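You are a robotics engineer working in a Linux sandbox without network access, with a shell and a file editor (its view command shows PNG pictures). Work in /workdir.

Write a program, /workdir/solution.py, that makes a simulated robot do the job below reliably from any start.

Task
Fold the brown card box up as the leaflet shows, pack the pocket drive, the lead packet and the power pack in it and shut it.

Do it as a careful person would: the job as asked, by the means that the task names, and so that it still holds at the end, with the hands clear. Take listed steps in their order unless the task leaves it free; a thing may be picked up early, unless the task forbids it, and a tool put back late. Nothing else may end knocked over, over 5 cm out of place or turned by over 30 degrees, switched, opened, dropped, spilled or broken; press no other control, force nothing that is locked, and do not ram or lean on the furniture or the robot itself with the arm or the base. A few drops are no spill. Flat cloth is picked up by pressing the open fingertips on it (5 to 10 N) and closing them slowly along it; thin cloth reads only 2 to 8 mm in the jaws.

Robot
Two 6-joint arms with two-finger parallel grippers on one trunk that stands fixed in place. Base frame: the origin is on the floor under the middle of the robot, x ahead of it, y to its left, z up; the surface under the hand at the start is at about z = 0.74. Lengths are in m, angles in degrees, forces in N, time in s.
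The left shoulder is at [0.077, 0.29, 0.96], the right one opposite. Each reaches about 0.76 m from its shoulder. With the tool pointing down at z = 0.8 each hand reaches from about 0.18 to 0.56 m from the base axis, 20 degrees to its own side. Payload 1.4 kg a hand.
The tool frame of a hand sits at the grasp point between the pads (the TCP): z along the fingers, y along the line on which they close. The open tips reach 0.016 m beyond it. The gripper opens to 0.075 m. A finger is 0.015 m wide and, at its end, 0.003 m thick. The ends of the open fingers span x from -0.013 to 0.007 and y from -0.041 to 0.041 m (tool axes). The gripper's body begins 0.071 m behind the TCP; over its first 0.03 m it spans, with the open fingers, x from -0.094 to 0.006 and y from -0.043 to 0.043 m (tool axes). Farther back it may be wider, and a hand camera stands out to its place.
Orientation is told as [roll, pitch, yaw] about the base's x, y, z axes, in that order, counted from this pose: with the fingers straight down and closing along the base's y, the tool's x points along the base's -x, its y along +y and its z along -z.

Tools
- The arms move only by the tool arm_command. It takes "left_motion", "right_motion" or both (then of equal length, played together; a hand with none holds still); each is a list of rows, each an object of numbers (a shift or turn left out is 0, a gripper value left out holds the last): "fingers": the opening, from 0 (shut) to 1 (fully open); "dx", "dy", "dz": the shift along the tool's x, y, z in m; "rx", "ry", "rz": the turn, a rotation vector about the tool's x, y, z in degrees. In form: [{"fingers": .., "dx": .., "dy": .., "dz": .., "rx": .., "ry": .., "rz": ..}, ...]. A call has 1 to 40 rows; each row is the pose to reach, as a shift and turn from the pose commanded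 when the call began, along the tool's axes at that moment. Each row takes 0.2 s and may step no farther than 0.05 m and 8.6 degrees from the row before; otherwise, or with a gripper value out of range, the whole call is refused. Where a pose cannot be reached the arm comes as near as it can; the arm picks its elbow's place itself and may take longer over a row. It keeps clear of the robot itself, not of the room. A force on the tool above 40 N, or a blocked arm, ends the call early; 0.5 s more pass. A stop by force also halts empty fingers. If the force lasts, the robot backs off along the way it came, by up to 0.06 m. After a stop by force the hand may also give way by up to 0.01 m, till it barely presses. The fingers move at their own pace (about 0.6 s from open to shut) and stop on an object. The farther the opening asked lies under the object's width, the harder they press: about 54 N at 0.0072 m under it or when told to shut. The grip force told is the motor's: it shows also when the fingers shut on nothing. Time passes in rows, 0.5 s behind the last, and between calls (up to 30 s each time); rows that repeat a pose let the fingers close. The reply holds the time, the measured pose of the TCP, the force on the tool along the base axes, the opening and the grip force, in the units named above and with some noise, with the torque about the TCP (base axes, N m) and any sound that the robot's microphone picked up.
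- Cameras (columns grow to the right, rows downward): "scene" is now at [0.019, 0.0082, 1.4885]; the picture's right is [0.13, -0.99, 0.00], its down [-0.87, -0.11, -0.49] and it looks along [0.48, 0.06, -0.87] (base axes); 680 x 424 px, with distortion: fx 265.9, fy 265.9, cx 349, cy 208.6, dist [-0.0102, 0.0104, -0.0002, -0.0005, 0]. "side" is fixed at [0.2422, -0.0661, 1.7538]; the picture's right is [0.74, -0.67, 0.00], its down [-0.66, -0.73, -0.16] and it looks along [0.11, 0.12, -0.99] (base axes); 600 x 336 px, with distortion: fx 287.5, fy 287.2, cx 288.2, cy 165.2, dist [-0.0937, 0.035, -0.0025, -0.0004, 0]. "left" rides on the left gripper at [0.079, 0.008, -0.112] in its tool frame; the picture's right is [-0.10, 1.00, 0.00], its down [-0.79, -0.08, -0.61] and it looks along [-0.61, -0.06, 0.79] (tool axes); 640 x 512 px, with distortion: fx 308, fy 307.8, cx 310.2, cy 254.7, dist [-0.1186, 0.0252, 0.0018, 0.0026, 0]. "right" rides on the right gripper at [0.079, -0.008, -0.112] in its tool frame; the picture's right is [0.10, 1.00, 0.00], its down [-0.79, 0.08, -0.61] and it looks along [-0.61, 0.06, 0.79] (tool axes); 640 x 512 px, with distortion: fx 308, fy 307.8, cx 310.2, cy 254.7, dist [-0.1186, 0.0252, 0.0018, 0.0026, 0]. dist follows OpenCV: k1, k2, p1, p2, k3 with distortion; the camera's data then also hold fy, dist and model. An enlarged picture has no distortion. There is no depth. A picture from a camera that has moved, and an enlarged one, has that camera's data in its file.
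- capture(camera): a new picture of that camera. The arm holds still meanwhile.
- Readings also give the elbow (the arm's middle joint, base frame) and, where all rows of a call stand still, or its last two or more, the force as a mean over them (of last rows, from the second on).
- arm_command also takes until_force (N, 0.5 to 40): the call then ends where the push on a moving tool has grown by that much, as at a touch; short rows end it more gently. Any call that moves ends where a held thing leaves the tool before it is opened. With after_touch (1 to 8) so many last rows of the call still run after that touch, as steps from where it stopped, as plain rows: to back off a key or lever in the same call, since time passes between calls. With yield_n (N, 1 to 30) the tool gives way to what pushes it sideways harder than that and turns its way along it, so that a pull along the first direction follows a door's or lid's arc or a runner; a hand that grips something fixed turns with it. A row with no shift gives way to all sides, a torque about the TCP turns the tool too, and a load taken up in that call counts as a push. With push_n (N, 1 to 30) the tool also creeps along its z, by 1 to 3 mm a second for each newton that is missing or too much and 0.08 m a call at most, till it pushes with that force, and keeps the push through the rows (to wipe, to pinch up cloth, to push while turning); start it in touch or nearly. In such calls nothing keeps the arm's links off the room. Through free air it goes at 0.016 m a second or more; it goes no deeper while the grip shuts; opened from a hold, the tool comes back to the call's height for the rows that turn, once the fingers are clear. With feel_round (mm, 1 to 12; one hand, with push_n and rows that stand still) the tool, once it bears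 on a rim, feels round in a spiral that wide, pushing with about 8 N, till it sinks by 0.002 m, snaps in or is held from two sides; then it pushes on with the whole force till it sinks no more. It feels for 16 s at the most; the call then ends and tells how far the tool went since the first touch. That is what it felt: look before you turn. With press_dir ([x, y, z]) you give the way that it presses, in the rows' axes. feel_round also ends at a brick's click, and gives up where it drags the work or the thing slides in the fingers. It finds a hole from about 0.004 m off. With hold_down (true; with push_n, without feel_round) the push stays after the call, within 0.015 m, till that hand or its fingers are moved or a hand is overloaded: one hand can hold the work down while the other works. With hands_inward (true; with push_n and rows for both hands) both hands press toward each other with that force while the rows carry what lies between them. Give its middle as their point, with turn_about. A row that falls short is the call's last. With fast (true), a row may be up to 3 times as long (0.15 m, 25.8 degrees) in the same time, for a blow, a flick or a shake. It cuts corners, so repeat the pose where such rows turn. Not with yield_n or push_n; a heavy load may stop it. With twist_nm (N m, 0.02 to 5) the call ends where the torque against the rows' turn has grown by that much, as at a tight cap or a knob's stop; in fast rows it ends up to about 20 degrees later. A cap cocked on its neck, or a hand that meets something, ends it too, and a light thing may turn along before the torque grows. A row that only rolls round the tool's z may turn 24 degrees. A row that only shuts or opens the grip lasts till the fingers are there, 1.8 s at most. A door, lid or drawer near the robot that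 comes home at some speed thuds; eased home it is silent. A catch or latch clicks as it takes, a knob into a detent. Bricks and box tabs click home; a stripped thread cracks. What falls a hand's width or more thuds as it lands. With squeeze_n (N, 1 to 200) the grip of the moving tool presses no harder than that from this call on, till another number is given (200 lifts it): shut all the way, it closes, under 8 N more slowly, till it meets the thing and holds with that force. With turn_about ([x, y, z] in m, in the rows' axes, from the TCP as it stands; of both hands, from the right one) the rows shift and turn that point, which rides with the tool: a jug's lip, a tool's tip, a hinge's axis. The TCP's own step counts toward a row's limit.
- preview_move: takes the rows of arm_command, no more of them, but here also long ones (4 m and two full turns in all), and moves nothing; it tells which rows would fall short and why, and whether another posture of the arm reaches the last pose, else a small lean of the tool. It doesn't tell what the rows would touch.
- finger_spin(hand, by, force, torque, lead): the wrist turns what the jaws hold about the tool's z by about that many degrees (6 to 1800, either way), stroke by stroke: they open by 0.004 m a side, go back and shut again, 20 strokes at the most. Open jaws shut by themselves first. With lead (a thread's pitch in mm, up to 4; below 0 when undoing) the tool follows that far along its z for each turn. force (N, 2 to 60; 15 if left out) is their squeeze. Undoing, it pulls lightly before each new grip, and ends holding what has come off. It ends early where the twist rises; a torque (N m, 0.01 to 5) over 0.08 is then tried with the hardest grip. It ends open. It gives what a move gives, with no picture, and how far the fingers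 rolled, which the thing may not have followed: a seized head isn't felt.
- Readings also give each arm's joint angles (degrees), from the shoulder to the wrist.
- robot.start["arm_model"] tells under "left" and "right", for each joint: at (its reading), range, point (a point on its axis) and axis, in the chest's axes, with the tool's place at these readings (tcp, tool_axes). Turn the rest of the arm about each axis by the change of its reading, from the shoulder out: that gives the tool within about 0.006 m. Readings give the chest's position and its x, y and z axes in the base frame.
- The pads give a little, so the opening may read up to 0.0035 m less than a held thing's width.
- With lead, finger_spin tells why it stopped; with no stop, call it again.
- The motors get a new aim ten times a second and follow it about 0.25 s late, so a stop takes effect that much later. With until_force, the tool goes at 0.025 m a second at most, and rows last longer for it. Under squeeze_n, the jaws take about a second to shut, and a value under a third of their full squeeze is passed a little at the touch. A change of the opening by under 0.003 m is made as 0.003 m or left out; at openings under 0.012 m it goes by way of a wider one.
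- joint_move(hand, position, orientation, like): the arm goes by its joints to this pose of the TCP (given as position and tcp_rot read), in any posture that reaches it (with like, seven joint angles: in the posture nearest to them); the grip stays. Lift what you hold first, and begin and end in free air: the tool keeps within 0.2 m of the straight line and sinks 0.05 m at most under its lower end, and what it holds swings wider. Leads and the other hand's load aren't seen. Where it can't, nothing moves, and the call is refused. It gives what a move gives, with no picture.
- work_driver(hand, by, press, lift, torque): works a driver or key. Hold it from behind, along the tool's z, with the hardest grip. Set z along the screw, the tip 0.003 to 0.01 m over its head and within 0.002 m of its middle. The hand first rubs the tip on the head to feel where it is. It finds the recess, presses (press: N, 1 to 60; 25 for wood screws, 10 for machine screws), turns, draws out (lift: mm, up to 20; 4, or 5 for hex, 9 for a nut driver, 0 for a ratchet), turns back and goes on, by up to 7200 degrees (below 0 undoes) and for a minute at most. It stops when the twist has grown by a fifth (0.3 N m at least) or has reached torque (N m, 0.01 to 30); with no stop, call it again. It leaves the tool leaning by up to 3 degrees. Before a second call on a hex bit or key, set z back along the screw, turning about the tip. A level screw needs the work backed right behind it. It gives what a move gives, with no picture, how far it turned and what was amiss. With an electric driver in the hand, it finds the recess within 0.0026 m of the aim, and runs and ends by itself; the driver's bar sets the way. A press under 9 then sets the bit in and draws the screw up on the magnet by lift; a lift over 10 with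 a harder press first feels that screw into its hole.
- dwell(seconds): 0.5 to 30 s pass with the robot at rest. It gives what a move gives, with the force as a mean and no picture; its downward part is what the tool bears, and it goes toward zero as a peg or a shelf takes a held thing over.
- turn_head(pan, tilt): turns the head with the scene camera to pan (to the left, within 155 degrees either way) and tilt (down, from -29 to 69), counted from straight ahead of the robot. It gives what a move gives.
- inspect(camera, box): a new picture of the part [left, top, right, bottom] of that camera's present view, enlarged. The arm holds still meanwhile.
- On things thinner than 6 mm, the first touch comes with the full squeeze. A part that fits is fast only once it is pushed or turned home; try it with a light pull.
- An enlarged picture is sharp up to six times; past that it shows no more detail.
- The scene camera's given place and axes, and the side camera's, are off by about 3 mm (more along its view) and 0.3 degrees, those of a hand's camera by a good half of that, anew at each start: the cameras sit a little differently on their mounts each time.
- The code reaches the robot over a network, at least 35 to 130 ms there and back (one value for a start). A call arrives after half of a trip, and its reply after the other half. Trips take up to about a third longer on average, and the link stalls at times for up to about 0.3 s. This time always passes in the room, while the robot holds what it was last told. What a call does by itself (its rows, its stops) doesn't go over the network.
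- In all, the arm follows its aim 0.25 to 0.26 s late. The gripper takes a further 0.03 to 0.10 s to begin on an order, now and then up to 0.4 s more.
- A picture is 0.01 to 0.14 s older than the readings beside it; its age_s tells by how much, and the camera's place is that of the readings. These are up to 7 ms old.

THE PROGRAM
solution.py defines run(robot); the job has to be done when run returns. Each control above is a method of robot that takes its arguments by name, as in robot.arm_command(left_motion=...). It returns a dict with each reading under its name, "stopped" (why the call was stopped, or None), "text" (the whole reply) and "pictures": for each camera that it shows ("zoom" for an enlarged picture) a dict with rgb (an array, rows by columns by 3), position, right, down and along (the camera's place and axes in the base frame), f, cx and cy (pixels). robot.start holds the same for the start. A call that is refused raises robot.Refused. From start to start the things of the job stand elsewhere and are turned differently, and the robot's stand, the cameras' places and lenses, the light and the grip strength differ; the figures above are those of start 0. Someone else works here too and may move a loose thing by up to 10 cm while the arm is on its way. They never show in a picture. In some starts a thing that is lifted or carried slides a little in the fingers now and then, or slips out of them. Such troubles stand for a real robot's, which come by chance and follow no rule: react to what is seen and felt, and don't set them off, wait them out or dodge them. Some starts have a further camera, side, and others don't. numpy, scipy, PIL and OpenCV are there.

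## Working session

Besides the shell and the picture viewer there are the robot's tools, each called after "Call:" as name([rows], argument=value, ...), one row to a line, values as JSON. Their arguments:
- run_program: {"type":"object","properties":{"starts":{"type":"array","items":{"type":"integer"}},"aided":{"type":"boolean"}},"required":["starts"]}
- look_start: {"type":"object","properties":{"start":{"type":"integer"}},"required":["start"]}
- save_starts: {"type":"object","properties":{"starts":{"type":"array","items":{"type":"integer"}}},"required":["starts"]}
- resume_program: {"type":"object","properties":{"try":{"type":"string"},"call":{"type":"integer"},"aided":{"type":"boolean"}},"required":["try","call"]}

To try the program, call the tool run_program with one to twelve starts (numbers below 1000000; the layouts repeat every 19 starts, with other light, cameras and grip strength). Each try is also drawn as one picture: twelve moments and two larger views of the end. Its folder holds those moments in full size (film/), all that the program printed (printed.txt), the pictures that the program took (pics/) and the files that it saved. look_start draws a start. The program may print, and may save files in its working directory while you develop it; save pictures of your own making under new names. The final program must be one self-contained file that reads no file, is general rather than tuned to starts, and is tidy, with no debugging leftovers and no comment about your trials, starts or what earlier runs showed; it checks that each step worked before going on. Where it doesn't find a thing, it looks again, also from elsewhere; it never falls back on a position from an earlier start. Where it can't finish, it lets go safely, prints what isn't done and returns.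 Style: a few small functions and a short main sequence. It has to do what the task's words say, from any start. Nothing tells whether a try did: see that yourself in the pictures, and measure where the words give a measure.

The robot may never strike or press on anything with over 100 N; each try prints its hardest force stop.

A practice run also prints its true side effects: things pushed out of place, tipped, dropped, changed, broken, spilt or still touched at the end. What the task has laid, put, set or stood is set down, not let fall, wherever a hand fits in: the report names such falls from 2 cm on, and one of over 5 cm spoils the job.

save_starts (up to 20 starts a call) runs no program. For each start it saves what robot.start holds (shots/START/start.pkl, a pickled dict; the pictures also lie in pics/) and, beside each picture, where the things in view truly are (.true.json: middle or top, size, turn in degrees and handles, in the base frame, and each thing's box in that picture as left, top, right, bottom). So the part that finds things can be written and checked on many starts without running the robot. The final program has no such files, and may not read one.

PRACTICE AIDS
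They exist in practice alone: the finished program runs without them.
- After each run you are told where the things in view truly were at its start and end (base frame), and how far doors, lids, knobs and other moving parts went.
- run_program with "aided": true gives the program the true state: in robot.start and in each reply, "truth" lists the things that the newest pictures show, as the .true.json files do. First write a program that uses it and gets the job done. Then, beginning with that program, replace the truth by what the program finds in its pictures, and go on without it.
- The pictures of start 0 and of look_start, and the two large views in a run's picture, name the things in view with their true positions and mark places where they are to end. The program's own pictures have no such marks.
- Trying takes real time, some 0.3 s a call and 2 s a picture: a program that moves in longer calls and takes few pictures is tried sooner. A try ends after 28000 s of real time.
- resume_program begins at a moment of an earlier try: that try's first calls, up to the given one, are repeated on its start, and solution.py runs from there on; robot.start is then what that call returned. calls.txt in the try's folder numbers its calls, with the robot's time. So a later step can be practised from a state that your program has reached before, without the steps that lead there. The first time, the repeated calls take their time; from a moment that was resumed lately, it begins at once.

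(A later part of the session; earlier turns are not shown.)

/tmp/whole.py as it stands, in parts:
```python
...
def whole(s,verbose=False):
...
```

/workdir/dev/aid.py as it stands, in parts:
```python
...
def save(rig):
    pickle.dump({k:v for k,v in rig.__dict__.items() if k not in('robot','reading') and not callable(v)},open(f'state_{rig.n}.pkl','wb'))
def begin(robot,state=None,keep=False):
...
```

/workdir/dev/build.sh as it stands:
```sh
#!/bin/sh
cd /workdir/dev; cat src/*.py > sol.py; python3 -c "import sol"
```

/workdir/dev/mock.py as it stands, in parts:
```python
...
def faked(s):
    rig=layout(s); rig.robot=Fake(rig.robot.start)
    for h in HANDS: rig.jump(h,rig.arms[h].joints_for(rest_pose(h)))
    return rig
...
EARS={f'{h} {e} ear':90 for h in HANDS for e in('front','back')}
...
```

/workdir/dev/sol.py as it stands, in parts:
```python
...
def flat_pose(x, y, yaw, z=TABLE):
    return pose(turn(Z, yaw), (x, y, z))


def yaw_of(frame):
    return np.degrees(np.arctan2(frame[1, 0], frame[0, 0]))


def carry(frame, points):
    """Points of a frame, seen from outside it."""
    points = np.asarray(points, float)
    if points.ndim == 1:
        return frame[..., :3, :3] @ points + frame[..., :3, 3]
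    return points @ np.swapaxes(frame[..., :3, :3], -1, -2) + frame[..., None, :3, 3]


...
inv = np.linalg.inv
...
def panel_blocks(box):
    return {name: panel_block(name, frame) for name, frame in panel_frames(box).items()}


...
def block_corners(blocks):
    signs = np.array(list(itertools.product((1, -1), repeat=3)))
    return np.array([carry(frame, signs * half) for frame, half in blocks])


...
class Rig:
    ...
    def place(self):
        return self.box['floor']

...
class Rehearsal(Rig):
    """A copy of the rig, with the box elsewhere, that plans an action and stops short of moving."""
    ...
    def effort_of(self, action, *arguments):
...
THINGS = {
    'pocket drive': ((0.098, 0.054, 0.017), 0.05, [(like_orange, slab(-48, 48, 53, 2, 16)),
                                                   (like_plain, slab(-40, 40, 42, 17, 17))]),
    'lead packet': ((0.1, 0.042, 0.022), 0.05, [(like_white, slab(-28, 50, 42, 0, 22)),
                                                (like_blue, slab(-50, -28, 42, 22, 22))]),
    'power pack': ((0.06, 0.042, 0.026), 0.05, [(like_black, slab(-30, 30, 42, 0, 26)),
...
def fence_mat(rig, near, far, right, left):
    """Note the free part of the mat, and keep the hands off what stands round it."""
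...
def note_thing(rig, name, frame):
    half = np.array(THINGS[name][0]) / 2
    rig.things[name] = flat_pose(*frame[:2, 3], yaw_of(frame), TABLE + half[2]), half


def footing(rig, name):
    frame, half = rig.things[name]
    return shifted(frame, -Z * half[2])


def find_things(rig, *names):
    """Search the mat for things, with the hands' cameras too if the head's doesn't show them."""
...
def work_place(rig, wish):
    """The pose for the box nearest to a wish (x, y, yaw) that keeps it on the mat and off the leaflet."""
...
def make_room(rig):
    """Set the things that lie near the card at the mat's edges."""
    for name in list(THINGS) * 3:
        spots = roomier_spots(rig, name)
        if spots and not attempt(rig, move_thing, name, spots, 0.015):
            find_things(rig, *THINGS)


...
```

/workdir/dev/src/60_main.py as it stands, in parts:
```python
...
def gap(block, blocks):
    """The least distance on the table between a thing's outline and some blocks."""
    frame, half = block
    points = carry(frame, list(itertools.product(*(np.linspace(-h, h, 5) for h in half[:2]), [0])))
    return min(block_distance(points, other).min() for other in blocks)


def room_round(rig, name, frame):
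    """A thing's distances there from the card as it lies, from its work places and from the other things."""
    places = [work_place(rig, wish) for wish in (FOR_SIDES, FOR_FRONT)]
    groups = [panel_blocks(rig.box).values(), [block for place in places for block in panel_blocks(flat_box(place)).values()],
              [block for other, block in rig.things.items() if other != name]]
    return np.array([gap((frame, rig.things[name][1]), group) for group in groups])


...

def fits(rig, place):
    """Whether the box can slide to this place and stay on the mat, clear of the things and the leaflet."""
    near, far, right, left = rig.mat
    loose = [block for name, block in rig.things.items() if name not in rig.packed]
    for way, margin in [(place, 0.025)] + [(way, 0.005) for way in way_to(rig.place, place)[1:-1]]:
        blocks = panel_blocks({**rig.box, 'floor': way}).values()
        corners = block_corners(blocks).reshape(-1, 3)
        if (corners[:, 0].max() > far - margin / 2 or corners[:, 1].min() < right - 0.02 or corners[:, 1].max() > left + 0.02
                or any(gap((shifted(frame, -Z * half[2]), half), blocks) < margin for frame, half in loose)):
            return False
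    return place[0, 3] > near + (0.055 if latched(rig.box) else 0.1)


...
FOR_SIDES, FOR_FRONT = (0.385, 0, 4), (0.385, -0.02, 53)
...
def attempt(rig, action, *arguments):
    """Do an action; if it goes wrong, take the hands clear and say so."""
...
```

```bash
cd /workdir; cat > /tmp/t15.py <<'E'
import sys; sys.path.insert(0,'/workdir/dev'); sys.path.insert(0,'/tmp')
from whole import *
sol.TRACE=lambda *a:0; sol.find_things=lambda *a:1; sol.look_down=lambda *a:np.eye(4); sol.holds=lambda *a:True
TR={**EARS,'left side':89.5,'right side':89.5,**dict(zip(FRONT,(89,84,95))),'back wall':38,'left wing':88,'right wing':88,'flap':70}
for s in range(19):
    rig=faked(s); fence_mat(rig,*MATS[s]); t=lambda:' '.join(f'{SH(n)} {f[0,3]*1e3:.0f},{f[1,3]*1e3:.0f},{yaw_of(f):.0f}' for n,(f,_) in rig.things.items())
    a=t(); make_room(rig); b=t()
    rig.box={**rig.box,**TR}; rig.box['floor']=work_place(rig,FOR_LID); out=[]
    for n in SLOTS:
        out.append(f'{Rehearsal(rig,rig.place).effort_of(lay_in,n):.0f}'); note_thing(rig,n,rig.place@flat_pose(*SLOTS[n],0))
    print(s,a,'=>',b,out,flush=True)
E
OMP_NUM_THREADS=1 python /tmp/t15.py
```

```text
0 pd 368,-213,147 lp 513,-221,63 pp 315,229,-51 => pd 260,-246,180 lp 530,-246,-0 pp 340,226,0 ['13', 'inf', '27']
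1 pd 287,-222,-3 lp 518,-220,-65 pp 487,214,-108 => pd 260,-243,0 lp 510,-243,0 pp 310,249,180 ['13', 'inf', '27']
2 pd 456,-272,-26 lp 261,-271,-156 pp 306,197,28 => pd 510,-294,0 lp 260,-294,180 pp 270,196,0 ['inf', '13', '28']
Setback: no hand has a clear way to the power pack
Setback: no hand has a clear way to the power pack
3 pd 373,-311,-56 lp 541,-316,-178 pp 539,113,-101 => pd 657,-344,0 lp 537,-344,180 pp 357,146,180 ['13', '33', '46']
4 pd 323,-254,142 lp 544,-293,152 pp 310,201,44 => pd 260,-298,180 lp 510,-298,180 pp 260,194,0 ['13', 'inf', '29']
5 pd 297,-254,151 lp 495,-249,161 pp 561,122,55 => pd 271,-299,180 lp 531,-299,180 pp 331,159,-0 ['13', 'inf', '42']
6 pd 267,-172,-70 lp 569,-171,143 pp 440,293,-90 => pd 260,-192,0 lp 540,-192,180 pp 270,302,0 ['17', 'inf', '23']
7 pd 400,-261,-93 lp 604,-241,-12 pp 528,193,78 => pd 509,-292,180 lp 629,-292,0 pp 309,166,-0 ['29', '13', '31']
8 pd 259,-159,73 lp 390,-148,44 pp 381,279,152 => pd 520,-195,-0 lp 260,-195,0 pp 270,295,180 ['inf', '13', '23']
9 pd 334,-317,-153 lp 471,-325,11 pp 466,149,-114 => pd 260,-342,180 lp 510,-342,-0 pp 320,148,180 ['13', 'inf', '31']
10 pd 446,-271,13 lp 593,-271,115 pp 457,172,177 => pd 504,-299,-0 lp 624,-299,180 pp 294,197,180 ['29', '13', '29']
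Setback: no hand has a clear way to the lead packet
Setback: no hand has a clear way to the lead packet
Setback: no hand has a clear way to the lead packet
11 pd 392,-264,155 lp 590,-226,131 pp 328,149,16 => pd 520,-291,180 lp 590,-226,131 pp 270,203,-0 ['34', '13', '27']
12 pd 260,-175,-33 lp 534,-116,-37 pp 423,257,178 => pd 520,-196,0 lp 260,-196,0 pp 270,294,180 ['inf', '13', '23']
13 pd 426,-117,98 lp 612,-90,-21 pp 603,322,16 => pd 517,-151,0 lp 637,-151,0 pp 647,345,-0 ['33', '13', 'inf']
14 pd 405,-213,89 lp 563,-213,159 pp 357,264,2 => pd 260,-243,0 lp 563,-213,159 pp 270,253,0 ['19', 'inf', '27']
15 pd 320,-132,153 lp 472,-109,47 pp 547,295,-74 => pd 260,-133,180 lp 520,-133,-0 pp 270,343,-0 ['14', '62', '31']
16 pd 261,-160,-172 lp 566,-159,1 pp 407,297,83 => pd 260,-196,180 lp 566,-159,1 pp 270,302,-0 ['25', 'inf', '23']
17 pd 234,-234,67 lp 496,-188,-28 pp 485,230,140 => pd 234,-234,67 lp 520,-245,0 pp 270,247,180 ['13', '43', '27']
18 pd 289,-265,51 lp 494,-293,-8 pp 521,178,22 => pd 260,-291,0 lp 494,-293,-8 pp 270,201,0 ['14', 'inf', '27']
```

```bash
cd /workdir; python - <<'E'
p='dev/src/60_main.py'; s=open(p).read()
a=s.index("def room_round("); b=s.index("def fits(")
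s=s[:a]+'''def spots_aside(rig, name):
    """Free spots at the mat's edge for a thing that is in the way: near on the left, far on the right."""
    near, far, right, left = rig.mat
    (frame, half), work = rig.things[name], work_place(rig, FOR_FRONT)[0, 3]
    others = [block for other, block in rig.things.items() if other != name]
    on_left = frame[1, 3] > (right + left) / 2
    behind = any((other[1, 3] > (right + left) / 2) == on_left and other[0, 3] < frame[0, 3] for other, _ in others)
    x = (max(work - 0.09, near + 0.04, 0.28) if on_left else min(work + 0.065, far - 0.195)) + 0.12 * behind
    spots = [flat_pose(x + shift, left - 0.003 if on_left else right + 0.003, 0) for shift in (0, 0.01, -0.01, 0.02, -0.02, -0.04)]
    if gap((spots[0], half + 0.015), [(footing(rig, name), half)]) < 0 and np.abs(carry(
            inv(spots[0]), block_corners([rig.things[name]])[0])[:, :2] / (half[:2] + (0.03, 0.015))).max() < 1:
        return []
    return [spot for spot in spots if gap((spot, half), others + list(panel_blocks(rig.box).values())) > 0.012]


def make_room(rig):
    """Set the things at the mat's edges, out of the card's way."""
    for name in list(THINGS) * 3:
        spots = spots_aside(rig, name)
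        if spots and not attempt(rig, move_thing, name, spots, 0.015):
            find_things(rig, *THINGS)


'''+s[b:]
s=s.replace("""    if gap((spots[0], half + 0.015), [(footing(rig, name), half)]) < 0 and np.abs(carry(
            inv(spots[0]), block_corners([rig.things[name]])[0])[:, :2] / (half[:2] + (0.03, 0.015))).max() < 1:
        return []
""","""    corners = carry(inv(spots[0]), block_corners([(frame, half)])[0])
    if (np.abs(corners[:, :2]) < half[:2] + (0.043, 0.02)).all() and not any(gap((frame, half), [other]) < 0.012 for other in others):
        return []
""")
open(p,'w').write(s)
E
sh dev/build.sh; OMP_NUM_THREADS=1 python /tmp/t15.py
```

```text
0 pd 368,-213,147 lp 513,-221,63 pp 315,229,-51 => pd 410,-246,180 lp 570,-246,0 pp 315,229,-51 ['17', '13', '30']
1 pd 287,-222,-3 lp 518,-220,-65 pp 487,214,-108 => pd 425,-243,-0 lp 555,-243,0 pp 280,249,180 ['25', '13', '27']
2 pd 456,-272,-26 lp 261,-271,-156 pp 306,197,28 => pd 551,-294,0 lp 431,-294,180 pp 306,197,28 ['13', '25', '26']
3 pd 373,-311,-56 lp 541,-316,-178 pp 539,113,-101 => pd 482,-344,0 lp 602,-344,180 pp 337,146,180 ['25', '13', '42']
4 pd 323,-254,142 lp 544,-293,152 pp 310,201,44 => pd 410,-298,180 lp 570,-298,180 pp 295,194,-0 ['17', '13', '29']
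5 pd 297,-254,151 lp 495,-249,161 pp 561,122,55 => pd 410,-299,180 lp 570,-299,180 pp 315,159,-0 ['17', '13', '31']
6 pd 267,-172,-70 lp 569,-171,143 pp 440,293,-90 => pd 446,-192,0 lp 566,-192,180 pp 291,302,0 ['24', '13', '23']
7 pd 400,-261,-93 lp 604,-241,-12 pp 528,193,78 => pd 450,-292,180 lp 570,-292,0 pp 305,166,-0 ['17', '13', '31']
8 pd 259,-159,73 lp 390,-148,44 pp 381,279,152 => pd 444,-195,-0 lp 564,-195,-0 pp 289,295,180 ['24', '13', '23']
9 pd 334,-317,-153 lp 471,-325,11 pp 466,149,-114 => pd 439,-342,180 lp 559,-342,-0 pp 294,148,180 ['25', '13', '31']
10 pd 446,-271,13 lp 593,-271,115 pp 457,172,177 => pd 450,-299,-0 lp 570,-299,180 pp 295,197,180 ['17', '13', '29']
11 pd 392,-264,155 lp 590,-226,131 pp 328,149,16 => pd 450,-291,180 lp 570,-291,180 pp 295,203,-0 ['17', '13', '27']
12 pd 260,-175,-33 lp 534,-116,-37 pp 423,257,178 => pd 440,-196,-0 lp 560,-196,-0 pp 295,294,180 ['24', '13', '23']
Setback: no hand has a clear way to the power pack
Setback: no hand has a clear way to the power pack
Setback: no hand has a clear way to the power pack
13 pd 426,-117,98 lp 612,-90,-21 pp 603,322,16 => pd 450,-151,180 lp 570,-151,0 pp 603,322,16 ['21', '13', 'inf']
14 pd 405,-213,89 lp 563,-213,159 pp 357,264,2 => pd 440,-243,0 lp 570,-243,180 pp 295,253,0 ['17', '13', '27']
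15 pd 320,-132,153 lp 472,-109,47 pp 547,295,-74 => pd 434,-133,180 lp 554,-133,-0 pp 280,343,-0 ['23', '13', '31']
16 pd 261,-160,-172 lp 566,-159,1 pp 407,297,83 => pd 444,-196,180 lp 564,-196,0 pp 289,302,-0 ['24', '13', '23']
17 pd 234,-234,67 lp 496,-188,-28 pp 485,230,140 => pd 431,-245,0 lp 561,-245,-0 pp 296,247,180 ['25', '13', '27']
18 pd 289,-265,51 lp 494,-293,-8 pp 521,178,22 => pd 449,-291,-0 lp 569,-291,0 pp 294,201,0 ['25', '13', '27']
```

```bash
cd /workdir; python - <<'E'
p='dev/src/60_main.py'; s=open(p).read()
s=s.replace("""    spots = [flat_pose(x + shift, left - 0.003 if on_left else right + 0.003, 0) for shift in (0, 0.01, -0.01, 0.02, -0.02, -0.04)]
""","""    shifts = 0, 0.01, -0.01, 0.02, -0.02, -0.04, (frame[0, 3] - x) / 2
    spots = [flat_pose(x + shift, left - 0.003 if on_left else right + 0.003, 0) for shift in shifts]
""").replace("for name in list(THINGS) * 3:","for name in sorted(THINGS, key=lambda name: -rig.things[name][0][0, 3]) * 3:")
open(p,'w').write(s)
E
sh dev/build.sh; OMP_NUM_THREADS=1 python /tmp/t15.py | grep -E "^(0|3|13|5|15|S)"; cat > solution.py <<'E'
import os; os.environ['OMP_NUM_THREADS']='1'
import sys; sys.path.insert(0,'/workdir/dev')
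from aid import *
import aid
def run(robot):
    rig=begin(robot,keep=True)
    print('RESULT',attempt(rig,do_job)); save(rig)
E
cp /tmp/whole.py /tmp/maps.py dev/
```

```text
0 pd 368,-213,147 lp 513,-221,63 pp 315,229,-51 => pd 450,-246,180 lp 570,-246,0 pp 315,229,-51 ['17', '13', '30']
3 pd 373,-311,-56 lp 541,-316,-178 pp 539,113,-101 => pd 482,-344,0 lp 602,-344,180 pp 337,146,180 ['25', '13', '42']
5 pd 297,-254,151 lp 495,-249,161 pp 561,122,55 => pd 450,-299,180 lp 570,-299,180 pp 295,159,0 ['17', '13', '31']
13 pd 426,-117,98 lp 612,-90,-21 pp 603,322,16 => pd 450,-151,180 lp 570,-151,0 pp 295,345,0 ['21', '13', '31']
15 pd 320,-132,153 lp 472,-109,47 pp 547,295,-74 => pd 434,-133,180 lp 554,-133,-0 pp 280,343,-0 ['23', '13', '31']
```

Call:
run_program(starts=[0,3,13,1], aided=true)

```text
start 0: the program ran to its end; ended at 776 s after 291 calls; force stops 0; side effects: none; picture: runs/046_start0/film.png
truly, at the start (base frame, m): brown card box middle [0.368, 0.021, 0.741], turned -106.0 degrees; pocket drive middle [0.368, -0.213, 0.748], turned 147.0 degrees; brown card box inside top [0.37, 0.02, 0.743], turned -106.0 degrees; lead packet middle [0.513, -0.221, 0.751], turned 63.0 degrees; power pack middle [0.315, 0.229, 0.753], turned -51.0 degrees; brown card box left front ear middle [0.307, 0.161, 0.741], turned to -0.0 degrees (shut 90.0, open 0.0); brown card box front wall middle [0.276, 0.047, 0.741], turned to -0.0 degrees (shut 90.0, open 0.0); brown card box wall top middle [0.252, 0.054, 0.741], turned to -0.0 degrees (shut 90.0, open 0.0); brown card box left side middle [0.401, 0.134, 0.741], turned to 0.0 degrees (shut 90.0, open 0.0); brown card box inner wall middle [0.229, 0.061, 0.741], turned to 0.0 degrees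 (shut 90.0, open 0.0); brown card box right side middle [0.336, -0.093, 0.741], turned to 0.0 degrees (shut 90.0, open 0.0); brown card box right back ear middle [0.427, -0.119, 0.741], turned to 0.0 degrees (shut 90.0, open 0.0); brown card box right front ear middle [0.242, -0.065, 0.741], turned to -0.0 degrees (shut 90.0, open 0.0); brown card box left back ear middle [0.492, 0.108, 0.741], turned to 0.0 degrees (shut 90.0, open 0.0); brown card box right lid wing middle [0.52, -0.135, 0.741], turned to 0.0 degrees (shut 90.0, open 0.0); brown card box back wall middle [0.46, -0.006, 0.741], turned to -0.0 degrees (shut 90.0, open 0.0)
truly, at the end (base frame, m): brown card box middle [0.386, -0.028, 0.741], turned -41.0 degrees; pocket drive middle [0.428, -0.055, 0.751], turned -132.0 degrees; brown card box inside top [0.387, -0.027, 0.743], turned -41.0 degrees; lead packet middle [0.349, 0.015, 0.754], turned 49.0 degrees; power pack middle [0.296, 0.247, 0.753], turned -2.0 degrees; blue usb plug middle [0.25, 0.328, 0.744], turned -90.0 degrees; red usb plug middle [0.25, 0.37, 0.744], turned -90.0 degrees; blue usb lead middle [0.405, 0.315, 0.743]; brown card box wall top middle [0.339, -0.081, 0.785], turned to 81.1 degrees (shut 90.0, open 0.0); brown card box right front ear middle [0.391, -0.127, 0.763], turned to 89.5 degrees (shut 90.0, open 0.0); red usb lead middle [0.405, 0.357, 0.743]; brown card box lid flap middle [0.344, -0.075, 0.783], turned to 90.0 degrees (shut 90.0, open 0.0); brown card box front wall middle [0.336, -0.084, 0.763], turned to 89.4 degrees (shut 90.0, open 0.0); brown card box inner wall middle [0.341, -0.078, 0.764], turned to 97.9 degrees (shut 90.0, open 0.0); brown card box left back ear middle [0.378, 0.073, 0.763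], turned to 89.2 degrees (shut 90.0, open 0.0); usb hub middle [0.323, 0.5, 0.764], turned -90.0 degrees
truly, parts that move: brown card box left front ear turns from 90 (shut) to 0 (open) degrees: -0 at the start, -0 to 155.1 on the way, 89.5 at the end; brown card box front wall turns from 90 (shut) to 0 (open) degrees: -0 at the start, -0 to 90.3 on the way, 89.4 at the end; brown card box wall top turns from 90 (shut) to 0 (open) degrees: -0 at the start, -0 to 81.1 on the way, 81.1 at the end; brown card box left side turns from 90 (shut) to 0 (open) degrees: 0 at the start, -8 to 92.2 on the way, 88.7 at the end; brown card box inner wall turns from 90 (shut) to 0 (open) degrees: 0 at the start, 0 to 107.8 on the way, 97.9 at the end; brown card box right side turns from 90 (shut) to 0 (open) degrees: 0 at the start, 0 to 144 on the way, 89.1 at the end; brown card box right back ear turns from 90 (shut) to 0 (open) degrees: 0 at the start, -22.3 to 154.7 on the way, 90.1 at the end; brown card box right front ear turns from 90 (shut) to 0 (open) degrees: -0 at the start, -22.3 to 138.9 on the way, 89.5 at the end
fw=88 iw=106 lbe=91 lfe=90 ls=91 lw=87 rbe=85 rfe=95 rs=89 rw=29 wt=76 at [253.5 -54.2] 21.8 TRUE rfe=90 wt=81 iw=98
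208 STEP right wing fold_on_lid 1 t=573
  plan r rw 69 up -28,-71 cam -95,15 tip 220,-107,4 | up 0,0 cam -95,-31 tip 185,0,2
218 SEEN 0.80 bw=7 fw=88 iw=108 lbe=92 lfe=90 ls=90 lw=86 rbe=85 rfe=96 rs=89 rw=95 wt=75 at [254.3 -54.4] 22.1 TRUE rfe=90 wt=81 iw=98
218 STEP flap fold_on_lid 0 t=602
bring 7 [300.  -89.6] 53.0
  plan r rs 0 up 0,-1 cam -98,-18 tip 56,-107,21 | False
223 SEEN 0.80 bw=7 fw=87 iw=105 lbe=90 lfe=90 ls=88 lw=87 rbe=85 rfe=95 rs=89 rw=92 wt=74 at [299. -89.] 52.9 TRUE rfe=90 wt=81 iw=98
  plan l flap 76 up 70,34 cam -34,93 tip 275,50,4 | up 0,0 cam 39,92 tip 170,0,2
232 SEEN 0.80 bw=8 flap=72 fw=87 iw=105 lbe=90 lfe=90 ls=88 lw=87 rbe=85 rfe=95 rs=89 rw=92 wt=74 at [298.1 -92.4] 53.2 TRUE wt=81 rfe=90 iw=98 lw=84
232 STEP back wall raise_back 0 t=646
bring 1 [385.  -29.6] 48.0
  plan r ls 4 up 0,3 cam -100,2 tip 57,89,21 | False
237 SEEN 0.83 bw=8 flap=69 fw=89 iw=103 lbe=89 lfe=90 ls=90 lw=87 rbe=84 rfe=98 rs=89 rw=93 wt=72 at [384. -28.] 48.6 TRUE lw=84 wt=81 rfe=90 iw=98
  plan l lid 26 up 26,45 cam -93,-11 tip 255,40,15 | up -65,26 cam -73,4 tip 0,0,5
246 SEEN 0.80 bw=38 flap=70 fw=88 iw=101 lbe=90 lfe=89 ls=90 lw=87 rbe=84 rfe=97 rs=89 rw=92 wt=73 at [386.1 -27.1] 48.5 TRUE wt=81 rfe=90
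  thing lead packet scene 0.27 [ 569.4 -241. ] 0
247 STEP lead packet pack 0 t=697
  plan r lp 17 up -26,0 cam -97,0 tip 9,56,9 | False
  thing lead packet right 0.45 [ 568.4 -243. ] 0
grip lead packet 42.0 41.4
257 SEEN 0.81 bw=39 flap=71 fw=88 iw=101 lbe=91 lfe=89 ls=90 lw=87 rbe=85 rfe=97 rs=89 rw=92 wt=75 at [385.9 -27. ] 48.5 TRUE lw=84 wt=81 rfe=90
  thing lead packet scene 0.56 [351.4  17. ] 48
  thing pocket drive scene 0.25 [ 450.4 -243. ] 178
259 STEP pocket drive pack 0 t=719
  plan r pd 13 up -17,0 cam -98,0 tip 8,-50,9 | False
  thing pocket drive right 0.26 [ 450.4 -245. ] 180
grip pocket drive 54.0 53.8
269 SEEN 0.81 bw=40 flap=70 fw=88 iw=97 lbe=93 lfe=89 ls=91 lw=88 rbe=84 rfe=97 rs=89 rw=92 wt=72 at [385.6 -26.3] 48.5 TRUE lw=84 wt=81 rfe=90
  thing pocket drive scene 0.22 [431.4 -53. ] -132
  thing power pack scene 0.09 [374.4  46. ] 136
271 STEP lid shut_lid 0 t=737
  plan l lid 43 up 30,50 cam -17,87 tip 96,0,161 | up -26,-65 cam -71,63 tip -73,-86,49
291 SEEN 0.69 bw=85 flap=87 fw=87 iw=97 lbe=93 lfe=89 ls=93 lw=88 lid=96 rbe=82 rfe=97 rs=88 rw=94 wt=70 at [385.5 -27.8] 48.6 TRUE wt=81 rfe=90 lbe=89
RESULT True

start 3: the program ran to its end; ended at 581 s after 223 calls; force stops 0; side effects: none; picture: runs/046_start3/film.png
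truly, at the start (base frame, m): brown card box middle [0.48, -0.101, 0.741], turned -102.0 degrees; pocket drive middle [0.373, -0.311, 0.748], turned -56.0 degrees; brown card box inside top [0.481, -0.101, 0.743], turned -102.0 degrees; lead packet middle [0.541, -0.316, 0.751], turned -178.0 degrees; power pack middle [0.539, 0.113, 0.753], turned -101.0 degrees; brown card box inner wall middle [0.338, -0.07, 0.741], turned to 0.0 degrees (shut 90.0, open 0.0); brown card box right front ear middle [0.359, -0.195, 0.741], turned to -0.0 degrees (shut 90.0, open 0.0); brown card box wall top middle [0.362, -0.075, 0.741], turned to -0.0 degrees (shut 90.0, open 0.0); brown card box front wall middle [0.386, -0.08, 0.741], turned to -0.0 degrees (shut 90.0, open 0.0); brown card box left front ear middle [0.409, 0.035, 0.741], turned to -0.0 degrees (shut 90.0, open 0.0); brown card box right side middle [0.455, -0.216, 0.741], turned to 0.0 degrees (shut 90.0, open 0.0); brown card box left side middle [0.505, 0.015, 0.741], turned to 0.0 degrees (shut 90.0, open 0.0); blue usb plug middle [0.35, 0.228, 0.744], turned -90.0 degrees; brown card box right back ear middle [0.548, -0.236, 0.741], turned to 0.0 degrees (shut 90.0, open 0.0); red usb plug middle [0.35, 0.27, 0.744], turned -90.0 degrees; blue usb lead middle [0.505, 0.215, 0.743]
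truly, at the end (base frame, m): brown card box middle [0.421, -0.127, 0.742], turned -34.0 degrees; pocket drive middle [0.482, -0.344, 0.748], turned -1.0 degrees; brown card box inside top [0.422, -0.125, 0.743], turned -34.0 degrees; lead packet middle [0.603, -0.341, 0.751], turned 180.0 degrees; power pack middle [0.339, 0.145, 0.753], turned -180.0 degrees; brown card box inner wall middle [0.367, -0.207, 0.781], turned to 61.6 degrees (shut 90.0, open 0.0); brown card box wall top middle [0.358, -0.22, 0.764], turned to 53.9 degrees (shut 90.0, open 0.0); brown card box left front ear middle [0.309, -0.137, 0.775], turned to 88.7 degrees (shut 90.0, open 0.0); red usb plug middle [0.35, 0.27, 0.744], turned -90.0 degrees; brown card box front wall middle [0.369, -0.204, 0.751], turned to 26.8 degrees (shut 90.0, open 0.0); blue usb plug middle [0.35, 0.228, 0.744], turned -90.0 degrees; brown card box right front ear middle [0.438, -0.233, 0.766], turned to 72.6 degrees (shut 90.0, open 0.0); usb hub middle [0.423, 0.4, 0.764], turned -90.0 degrees; brown card box left side middle [0.331, -0.065, 0.759], turned to 53.7 degrees (shut 90.0, open 0.0); brown card box right side middle [0.503, -0.182, 0.763], turned to 83.9 degrees (shut 90.0, open 0.0); red usb lead middle [0.505, 0.257, 0.743]
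truly, parts that move: brown card box inner wall turns from 90 (shut) to 0 (open) degrees: 0 at the start, 0 to 110.2 on the way, 61.6 at the end; brown card box right front ear turns from 90 (shut) to 0 (open) degrees: -0 at the start, -27.9 to 133.8 on the way, 72.6 at the end; brown card box wall top turns from 90 (shut) to 0 (open) degrees: -0 at the start, -0 to 98.1 on the way, 53.9 at the end; brown card box front wall turns from 90 (shut) to 0 (open) degrees: -0 at the start, -0 to 90 on the way, 26.8 at the end; brown card box left front ear turns from 90 (shut) to 0 (open) degrees: -0 at the start, -0 to 155.4 on the way, 88.7 at the end; brown card box right side turns from 90 (shut) to 0 (open) degrees: 0 at the start, 0 to 146.1 on the way, 83.9 at the end; brown card box left side turns from 90 (shut) to 0 (open) degrees: 0 at the start, -8 to 92.2 on the way, 53.7 at the end; brown card box right back ear turns from 90 (shut) to 0 (open) degrees: 0 at the start, -27.9 to 153.5 on the way, 85.7 at the end
19 STEP left side raise_side 0 t=303
  plan l lbe 46 up 0,67 cam 0,74 tip 71,107,31 | up -41,-23 cam 55,-84 tip 0,0,3
129 SEEN 0.88 lbe=90 ls=49 rbe=85 rfe=75 rs=83 at [422.1 -78.8] 16.0
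129 STEP left front ear fold_ear 0 t=334
  plan l lfe 26 up -7,37 cam 45,84 tip -117,127,18 | up -5,-17 cam -100,-6 tip 0,0,3
138 SEEN 0.90 lbe=90 lfe=88 ls=44 rbe=85 rfe=75 rs=83 at [421.5 -79. ] 16.0
138 STEP front wall crease_front 0 t=359
bring 1 [ 419.4 -140. ] 53.0
  plan l lbe 8 up -2,10 cam -21,97 tip 43,86,32 | False
143 SEEN 0.90 lbe=91 lfe=87 ls=43 rbe=86 rfe=74 rs=82 at [ 420.  -135.4] 53.0
  plan l lbe 39 up -14,60 cam 12,80 tip 63,88,58 | up -40,-30 cam -90,-5 tip -87,0,4
152 SEEN 0.88 fw=23 lbe=91 lfe=88 ls=42 rbe=86 rfe=73 rs=79 rw=3 at [ 421.5 -133.1] 53.4
152 STEP wall top crease_top 0 t=398
  plan r iw 44 up -67,10 cam 8,99 tip -148,-60,3 | up 7,47 cam -61,72 tip -87,0,4
161 SEEN 0.89 fw=19 lbe=93 lfe=87 ls=42 rbe=87 rfe=73 rs=78 wt=20 at [ 420.5 -129.7] 55.3 TRUE wt=28 fw=16
161 STEP wall top crease_top 1 t=427
  plan r iw 42 up -47,8 cam 10,99 tip -148,-60,2 | up 8,47 cam -58,74 tip -87,0,4
170 SEEN 0.88 bw=3 fw=13 iw=5 lbe=93 lfe=88 ls=43 lid=-3 rbe=87 rfe=72 rs=78 rw=3 wt=28 at [ 421.  -128.4] 56.2 TRUE iw=1 wt=40
170 STEP inner wall roll_front 0 t=458
  plan r fw 0 up -22,0 cam 0,100 tip -144,0,44 | False
  plan l lbe 22 up 0,52 cam 0,85 tip 71,81,32 | False
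rolled 8.6 0
rolled 9.0 0
189 SEEN 0.84 fw=45 iw=52 lbe=91 lfe=91 ls=58 rbe=87 rfe=77 rs=84 rw=3 wt=46 at [ 422.8 -128.4] 56.6 TRUE iw=56 fw=48 rfe=82
189 STEP inner wall roll_front 1 t=504
  plan r fw 0 up -22,0 cam 0,100 tip -144,0,44 | False
  plan l lbe 19 up 0,42 cam 0,91 tip 71,71,27 | False
Setback: something blocks the right hand
200 SEEN 0.84 fw=31 iw=55 lbe=92 lfe=86 ls=54 rbe=87 rfe=76 rs=83 rw=3 wt=54 at [ 424.8 -125.4] 55.8 TRUE fw=35
200 STEP inner wall roll_front 2 t=528
  plan r fw 0 up -22,0 cam 0,100 tip -144,0,44 | False
  plan l lbe 20 up 0,51 cam 0,86 tip 71,74,30 | False
Setback: something blocks the right hand
211 SEEN 0.84 fw=27 iw=59 lbe=91 lfe=86 ls=53 rbe=87 rfe=73 rs=83 rw=3 wt=55 at [ 425.8 -126.4] 55.8 TRUE fw=30
211 STEP inner wall roll_front 3 t=553
  plan r fw 0 up -22,0 cam 0,100 tip -144,0,44 | False
  plan l lbe 20 up 0,51 cam 0,86 tip 71,74,30 | False
Setback: something blocks the right hand
222 SEEN 0.85 fw=24 iw=60 lbe=91 lfe=88 ls=53 rbe=87 rfe=72 rs=83 rw=3 wt=55 at [ 425.9 -127.4] 55.8 TRUE fw=27
Setback: the inner wall does not stay folded
RESULT False

start 13: the program ran to its end; ended at 203 s after 88 calls; force stops 0; side effects: none; picture: runs/046_start13/film.png
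truly, at the start (base frame, m): brown card box middle [0.417, 0.084, 0.741], turned -81.0 degrees; pocket drive middle [0.426, -0.117, 0.748], turned 98.0 degrees; brown card box inside top [0.419, 0.084, 0.743], turned -81.0 degrees; lead packet middle [0.612, -0.09, 0.751], turned -21.0 degrees; power pack middle [0.603, 0.322, 0.753], turned 16.0 degrees; brown card box right front ear middle [0.338, -0.048, 0.741], turned to -0.0 degrees (shut 90.0, open 0.0); brown card box left front ear middle [0.302, 0.186, 0.741], turned to -0.0 degrees (shut 90.0, open 0.0); brown card box front wall middle [0.322, 0.069, 0.741], turned to -0.0 degrees (shut 90.0, open 0.0); brown card box wall top middle [0.298, 0.065, 0.741], turned to -0.0 degrees (shut 90.0, open 0.0); brown card box inner wall middle [0.273, 0.062, 0.741], turned to 0.0 degrees (shut 90.0, open 0.0); brown card box left side middle [0.399, 0.201, 0.741], turned to 0.0 degrees (shut 90.0, open 0.0); brown card box right side middle [0.435, -0.033, 0.741], turned to 0.0 degrees (shut 90.0, open 0.0); brown card box left back ear middle [0.493, 0.215, 0.741], turned to 0.0 degrees (shut 90.0, open 0.0); brown card box back wall middle [0.512, 0.098, 0.741], turned to -0.0 degrees (shut 90.0, open 0.0); brown card box right back ear middle [0.529, -0.018, 0.741], turned to 0.0 degrees (shut 90.0, open 0.0); blue usb plug middle [0.3, 0.428, 0.744], turned -90.0 degrees
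truly, at the end (base frame, m): brown card box middle [0.417, 0.084, 0.742], turned -81.0 degrees; pocket drive middle [0.451, -0.144, 0.748], turned 179.0 degrees; brown card box inside top [0.419, 0.084, 0.743], turned -81.0 degrees; lead packet middle [0.567, -0.143, 0.751], turned -1.0 degrees; power pack middle [0.298, 0.348, 0.753], turned 0.0 degrees; brown card box left front ear middle [0.302, 0.186, 0.742], turned to 0.0 degrees (shut 90.0, open 0.0); brown card box left side middle [0.399, 0.2, 0.742], turned to 0.9 degrees (shut 90.0, open 0.0); blue usb plug middle [0.3, 0.428, 0.744], turned -90.0 degrees; red usb plug middle [0.3, 0.47, 0.744], turned -90.0 degrees; blue usb lead middle [0.455, 0.415, 0.743]; brown card box left back ear middle [0.493, 0.214, 0.743], turned to 2.6 degrees (shut 90.0, open 0.0); brown card box front wall middle [0.322, 0.069, 0.742], turned to 0.0 degrees (shut 90.0, open 0.0); brown card box wall top middle [0.298, 0.065, 0.742], turned to -0.0 degrees (shut 90.0, open 0.0); brown card box inner wall middle [0.273, 0.062, 0.742], turned to -0.0 degrees (shut 90.0, open 0.0); red usb lead middle [0.455, 0.457, 0.743]; brown card box right front ear middle [0.338, -0.048, 0.742], turned to 0.0 degrees (shut 90.0, open 0.0)
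truly, parts that move: brown card box right front ear turns from 90 (shut) to 0 (open) degrees: -0 at the start, -0 to -0 on the way, 0 at the end; brown card box left front ear turns from 90 (shut) to 0 (open) degrees: -0 at the start, -0 to -0 on the way, 0 at the end; brown card box front wall turns from 90 (shut) to 0 (open) degrees: -0 at the start, -0 to -0 on the way, 0 at the end; brown card box wall top turns from 90 (shut) to 0 (open) degrees: -0 at the start, -0 to -0 on the way, -0 at the end; brown card box inner wall turns from 90 (shut) to 0 (open) degrees: 0 at the start, 0 to 0 on the way, -0 at the end; brown card box left side turns from 90 (shut) to 0 (open) degrees: 0 at the start, 0 to 1 on the way, 0.9 at the end; brown card box right side turns from 90 (shut) to 0 (open) degrees: 0 at the start, 0 to 0 on the way, 0 at the end; brown card box left back ear turns from 90 (shut) to 0 (open) degrees: 0 at the start, -0.1 to 2.6 on the way, 2.6 at the end
mat [ 236.7  744.7 -151.5  346.5]
  thing pocket drive scene 0.19 [ 425.7 -120.5] 100
  thing lead packet scene 0.44 [613.7 -91.5] -22
  thing power pack scene 0.12 [599.7 317.5] 16
misfits [0.5 1.5 1.3 0.8 0.9 1.1 0.3]
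misfits [1.1 0.8 1.1 1.6 0.7 0.8 1.7]
  plan r lp 38 up -63,10 cam -76,12 tip 120,-251,8 | False
  thing lead packet right 0.52 [613.7 -94.5] -20
grip lead packet 42.0 41.0
  plan l pp 40 up -42,7 cam -90,14 tip 74,255,7 | False
  thing power pack left 0.13 [600.7 318.5] 14
grip power pack 42.0 41.8
  plan r pd 8 up 0,0 cam -99,16 tip -4,-231,5 | False
  thing pocket drive right 0.22 [ 425.7 -119.5] 98
grip pocket drive 54.0 53.8
  plan l pp 0 up 0,0 cam -99,16 tip -80,279,5 | False
  thing power pack left 0.10 [448.3 340.5] 2
grip power pack 42.0 41.8
63 STEP left back ear pry_ear 0 t=124
  plan l lbe 8 up 4,27 cam -90,44 tip 107,119,5 | up -17,3 cam 65,-75 tip 0,0,3
69 SEEN 0.85 lbe=3 ls=3 rs=3 at [416.1  79. ] 8.9 TRUE lbe=-0
69 STEP left back ear pry_ear 1 t=141
  plan l lbe 8 up 4,27 cam -90,44 tip 107,119,7 | up -17,3 cam -35,93 tip 0,0,3
75 SEEN 0.85 iw=-3 at [416.5  79.6] 8.9
75 STEP left back ear pry_ear 2 t=162
  plan l lbe 8 up 4,27 cam -90,44 tip 107,119,7 | up -17,3 cam -65,75 tip 0,0,3
81 SEEN 0.85 iw=-4 lbe=3 rs=3 at [416.6  79.8] 8.9 TRUE iw=-0
81 STEP left back ear pry_ear 3 t=182
  plan l lbe 8 up 4,27 cam -90,44 tip 107,119,6 | up -17,3 cam -65,75 tip 0,0,3
87 SEEN 0.80 flap=-3 fw=3 iw=-5 lbe=5 ls=3 rs=3 wt=-3 at [416.8  79.5] 8.9 TRUE iw=-0
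Setback: the left back ear does not stay folded
RESULT False

start 1: the program ran to its end; ended at 708 s after 275 calls; force stops 0; side effects: none; picture: runs/046_start1/film.png
truly, at the start (base frame, m): brown card box middle [0.32, 0.042, 0.741], turned -101.0 degrees; pocket drive middle [0.287, -0.222, 0.748], turned -3.0 degrees; brown card box inside top [0.322, 0.042, 0.743], turned -101.0 degrees; lead packet middle [0.518, -0.22, 0.751], turned -65.0 degrees; power pack middle [0.487, 0.214, 0.753], turned -108.0 degrees; brown card box left side middle [0.342, 0.158, 0.741], turned to 0.0 degrees (shut 90.0, open 0.0); brown card box left front ear middle [0.246, 0.176, 0.741], turned to -0.0 degrees (shut 90.0, open 0.0); brown card box front wall middle [0.226, 0.06, 0.741], turned to -0.0 degrees (shut 90.0, open 0.0); brown card box left back ear middle [0.436, 0.14, 0.741], turned to 0.0 degrees (shut 90.0, open 0.0); brown card box right back ear middle [0.392, -0.091, 0.741], turned to 0.0 degrees (shut 90.0, open 0.0); brown card box wall top middle [0.202, 0.064, 0.741], turned to -0.0 degrees (shut 90.0, open 0.0); brown card box back wall middle [0.415, 0.024, 0.741], turned to -0.0 degrees (shut 90.0, open 0.0); brown card box right side middle [0.299, -0.074, 0.741], turned to 0.0 degrees (shut 90.0, open 0.0); brown card box inner wall middle [0.178, 0.069, 0.741], turned to 0.0 degrees (shut 90.0, open 0.0); brown card box right lid wing middle [0.486, -0.099, 0.741], turned to 0.0 degrees (shut 90.0, open 0.0); brown card box right front ear middle [0.203, -0.056, 0.741], turned to -0.0 degrees (shut 90.0, open 0.0)
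truly, at the end (base frame, m): brown card box middle [0.384, -0.033, 0.741], turned -42.0 degrees; pocket drive middle [0.439, -0.245, 0.748], turned 0.0 degrees; brown card box inside top [0.385, -0.032, 0.743], turned -42.0 degrees; lead packet middle [0.624, -0.257, 0.751], turned 1.0 degrees; power pack middle [0.283, 0.247, 0.753], turned -178.0 degrees; brown card box left lid wing middle [0.418, 0.142, 0.827], turned to 89.0 degrees (shut 90.0, open 0.0); blue usb lead middle [0.355, 0.315, 0.743]; red usb lead middle [0.355, 0.357, 0.743]; blue usb plug middle [0.2, 0.328, 0.744], turned -90.0 degrees; brown card box lid flap middle [0.524, 0.121, 0.873], turned to 69.3 degrees (shut 90.0, open 0.0); red usb plug middle [0.2, 0.37, 0.744], turned -90.0 degrees; brown card box wall top middle [0.336, -0.086, 0.785], turned to 78.3 degrees (shut 90.0, open 0.0); brown card box right front ear middle [0.388, -0.133, 0.764], turned to 89.5 degrees (shut 90.0, open 0.0); brown card box front wall middle [0.334, -0.089, 0.763], turned to 89.5 degrees (shut 90.0, open 0.0); brown card box inner wall middle [0.339, -0.083, 0.765], turned to 100.6 degrees (shut 90.0, open 0.0); brown card box lid middle [0.492, 0.086, 0.813], turned to -0.1 degrees (shut 90.0, open 0.0)
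truly, parts that move: brown card box left side turns from 90 (shut) to 0 (open) degrees: 0 at the start, -7.8 to 91.9 on the way, 88.3 at the end; brown card box left front ear turns from 90 (shut) to 0 (open) degrees: -0 at the start, -0 to 153.1 on the way, 89.9 at the end; brown card box front wall turns from 90 (shut) to 0 (open) degrees: -0 at the start, -5.9 to 90 on the way, 89.5 at the end; brown card box left back ear turns from 90 (shut) to 0 (open) degrees: 0 at the start, 0 to 161.2 on the way, 91.2 at the end; brown card box right back ear turns from 90 (shut) to 0 (open) degrees: 0 at the start, -27.4 to 156.1 on the way, 86 at the end; brown card box wall top turns from 90 (shut) to 0 (open) degrees: -0 at the start, -3 to 98.1 on the way, 78.3 at the end; brown card box back wall turns from 90 (shut) to 0 (open) degrees: -0 at the start, -1 to 90.6 on the way, 39.5 at the end; brown card box right side turns from 90 (shut) to 0 (open) degrees: 0 at the start, 0 to 145.9 on the way, 88.5 at the end
 | False
223 SEEN 0.71 bw=16 fw=87 iw=101 lbe=93 lfe=90 ls=91 lw=93 rbe=86 rfe=96 rs=88 rw=90 wt=87 at [298.6 -88.8] 52.6 TRUE rfe=90 wt=78 lw=89
  plan l flap 56 up 40,30 cam -91,27 tip 270,50,3 | up -11,14 cam -29,94 tip 170,0,3
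232 SEEN 0.69 bw=17 flap=70 fw=86 iw=102 lbe=94 lfe=93 ls=91 lw=93 lid=-3 rbe=86 rfe=95 rs=88 rw=90 wt=91 at [299.2 -94.4] 54.1 TRUE wt=78 rfe=90 lw=89 fw=90
232 STEP back wall raise_back 0 t=633
bring 1 [381.7 -29.5] 48.0
  plan r ls 1 up 0,-2 cam -100,3 tip 57,88,21 | False
237 SEEN 0.76 bw=17 flap=66 fw=88 iw=101 lbe=94 lfe=93 ls=92 lw=93 rbe=87 rfe=96 rs=88 rw=90 wt=90 at [378.4 -32.6] 47.7 TRUE lw=89 wt=78 rfe=90 lbe=91
  plan l lid 39 up 14,75 cam -95,-7 tip 252,40,36 | up -66,25 cam -73,3 tip 0,0,5
246 SEEN 0.69 bw=41 flap=69 fw=87 iw=102 lbe=96 lfe=93 ls=92 lw=94 rbe=88 rfe=96 rs=88 rw=90 wt=89 at [379.1 -31.7] 47.7 TRUE lw=89 wt=78 rfe=90
  thing lead packet scene 0.33 [ 555.4 -240.7] 0
247 STEP lead packet pack 0 t=678
  plan r lp 25 up -42,0 cam -91,0 tip 10,56,9 | False
  thing lead packet right 0.47 [ 552.4 -242.7] 0
grip lead packet 42.0 0.00
Setback: the lead packet is not in the fingers
254 SEEN 0.70 bw=40 flap=69 fw=87 iw=103 lbe=95 lfe=94 ls=92 lw=93 rbe=88 rfe=97 rs=88 rw=90 wt=88 at [379.5 -32.4] 47.7 TRUE lw=89 wt=78 rfe=90
  thing lead packet scene 0.24 [ 619.4 -253.7] -2
255 STEP lead packet pack 1 t=693
Setback: no hand has a clear way to the lead packet
259 SEEN 0.70 bw=40 flap=69 fw=87 iw=104 lbe=96 lfe=94 ls=92 lw=93 rbe=88 rfe=97 rs=88 rw=90 wt=86 at [379.4 -32.5] 47.7 TRUE lw=89 wt=78 rfe=90 iw=101
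  thing lead packet scene 0.25 [ 619.4 -253.7] -2
260 STEP lead packet pack 2 t=697
Setback: no hand has a clear way to the lead packet
264 SEEN 0.70 bw=40 flap=69 fw=88 iw=105 lbe=96 lfe=97 ls=92 lw=93 rbe=88 rfe=97 rs=88 rw=90 wt=85 at [379.4 -32.4] 47.7 TRUE lw=89 wt=78 rfe=90 iw=101
  thing lead packet scene 0.25 [ 619.4 -253.7] -2
265 STEP lead packet pack 3 t=700
Setback: no hand has a clear way to the lead packet
269 SEEN 0.70 bw=40 flap=69 fw=88 iw=107 lbe=95 lfe=97 ls=92 lw=93 rbe=88 rfe=97 rs=88 rw=90 wt=85 at [379.4 -32.5] 47.7 TRUE lw=89 wt=78 rfe=90 iw=101
  thing lead packet scene 0.24 [ 619.4 -253.7] -2
270 STEP lead packet pack 4 t=704
Setback: no hand has a clear way to the lead packet
274 SEEN 0.71 bw=40 flap=69 fw=88 iw=108 lbe=96 lfe=97 ls=92 lw=93 rbe=88 rfe=97 rs=88 rw=90 wt=83 at [379.4 -32.5] 47.7 TRUE lw=89 wt=78 rfe=90 iw=101
Setback: the lead packet is not in the box
RESULT False
```

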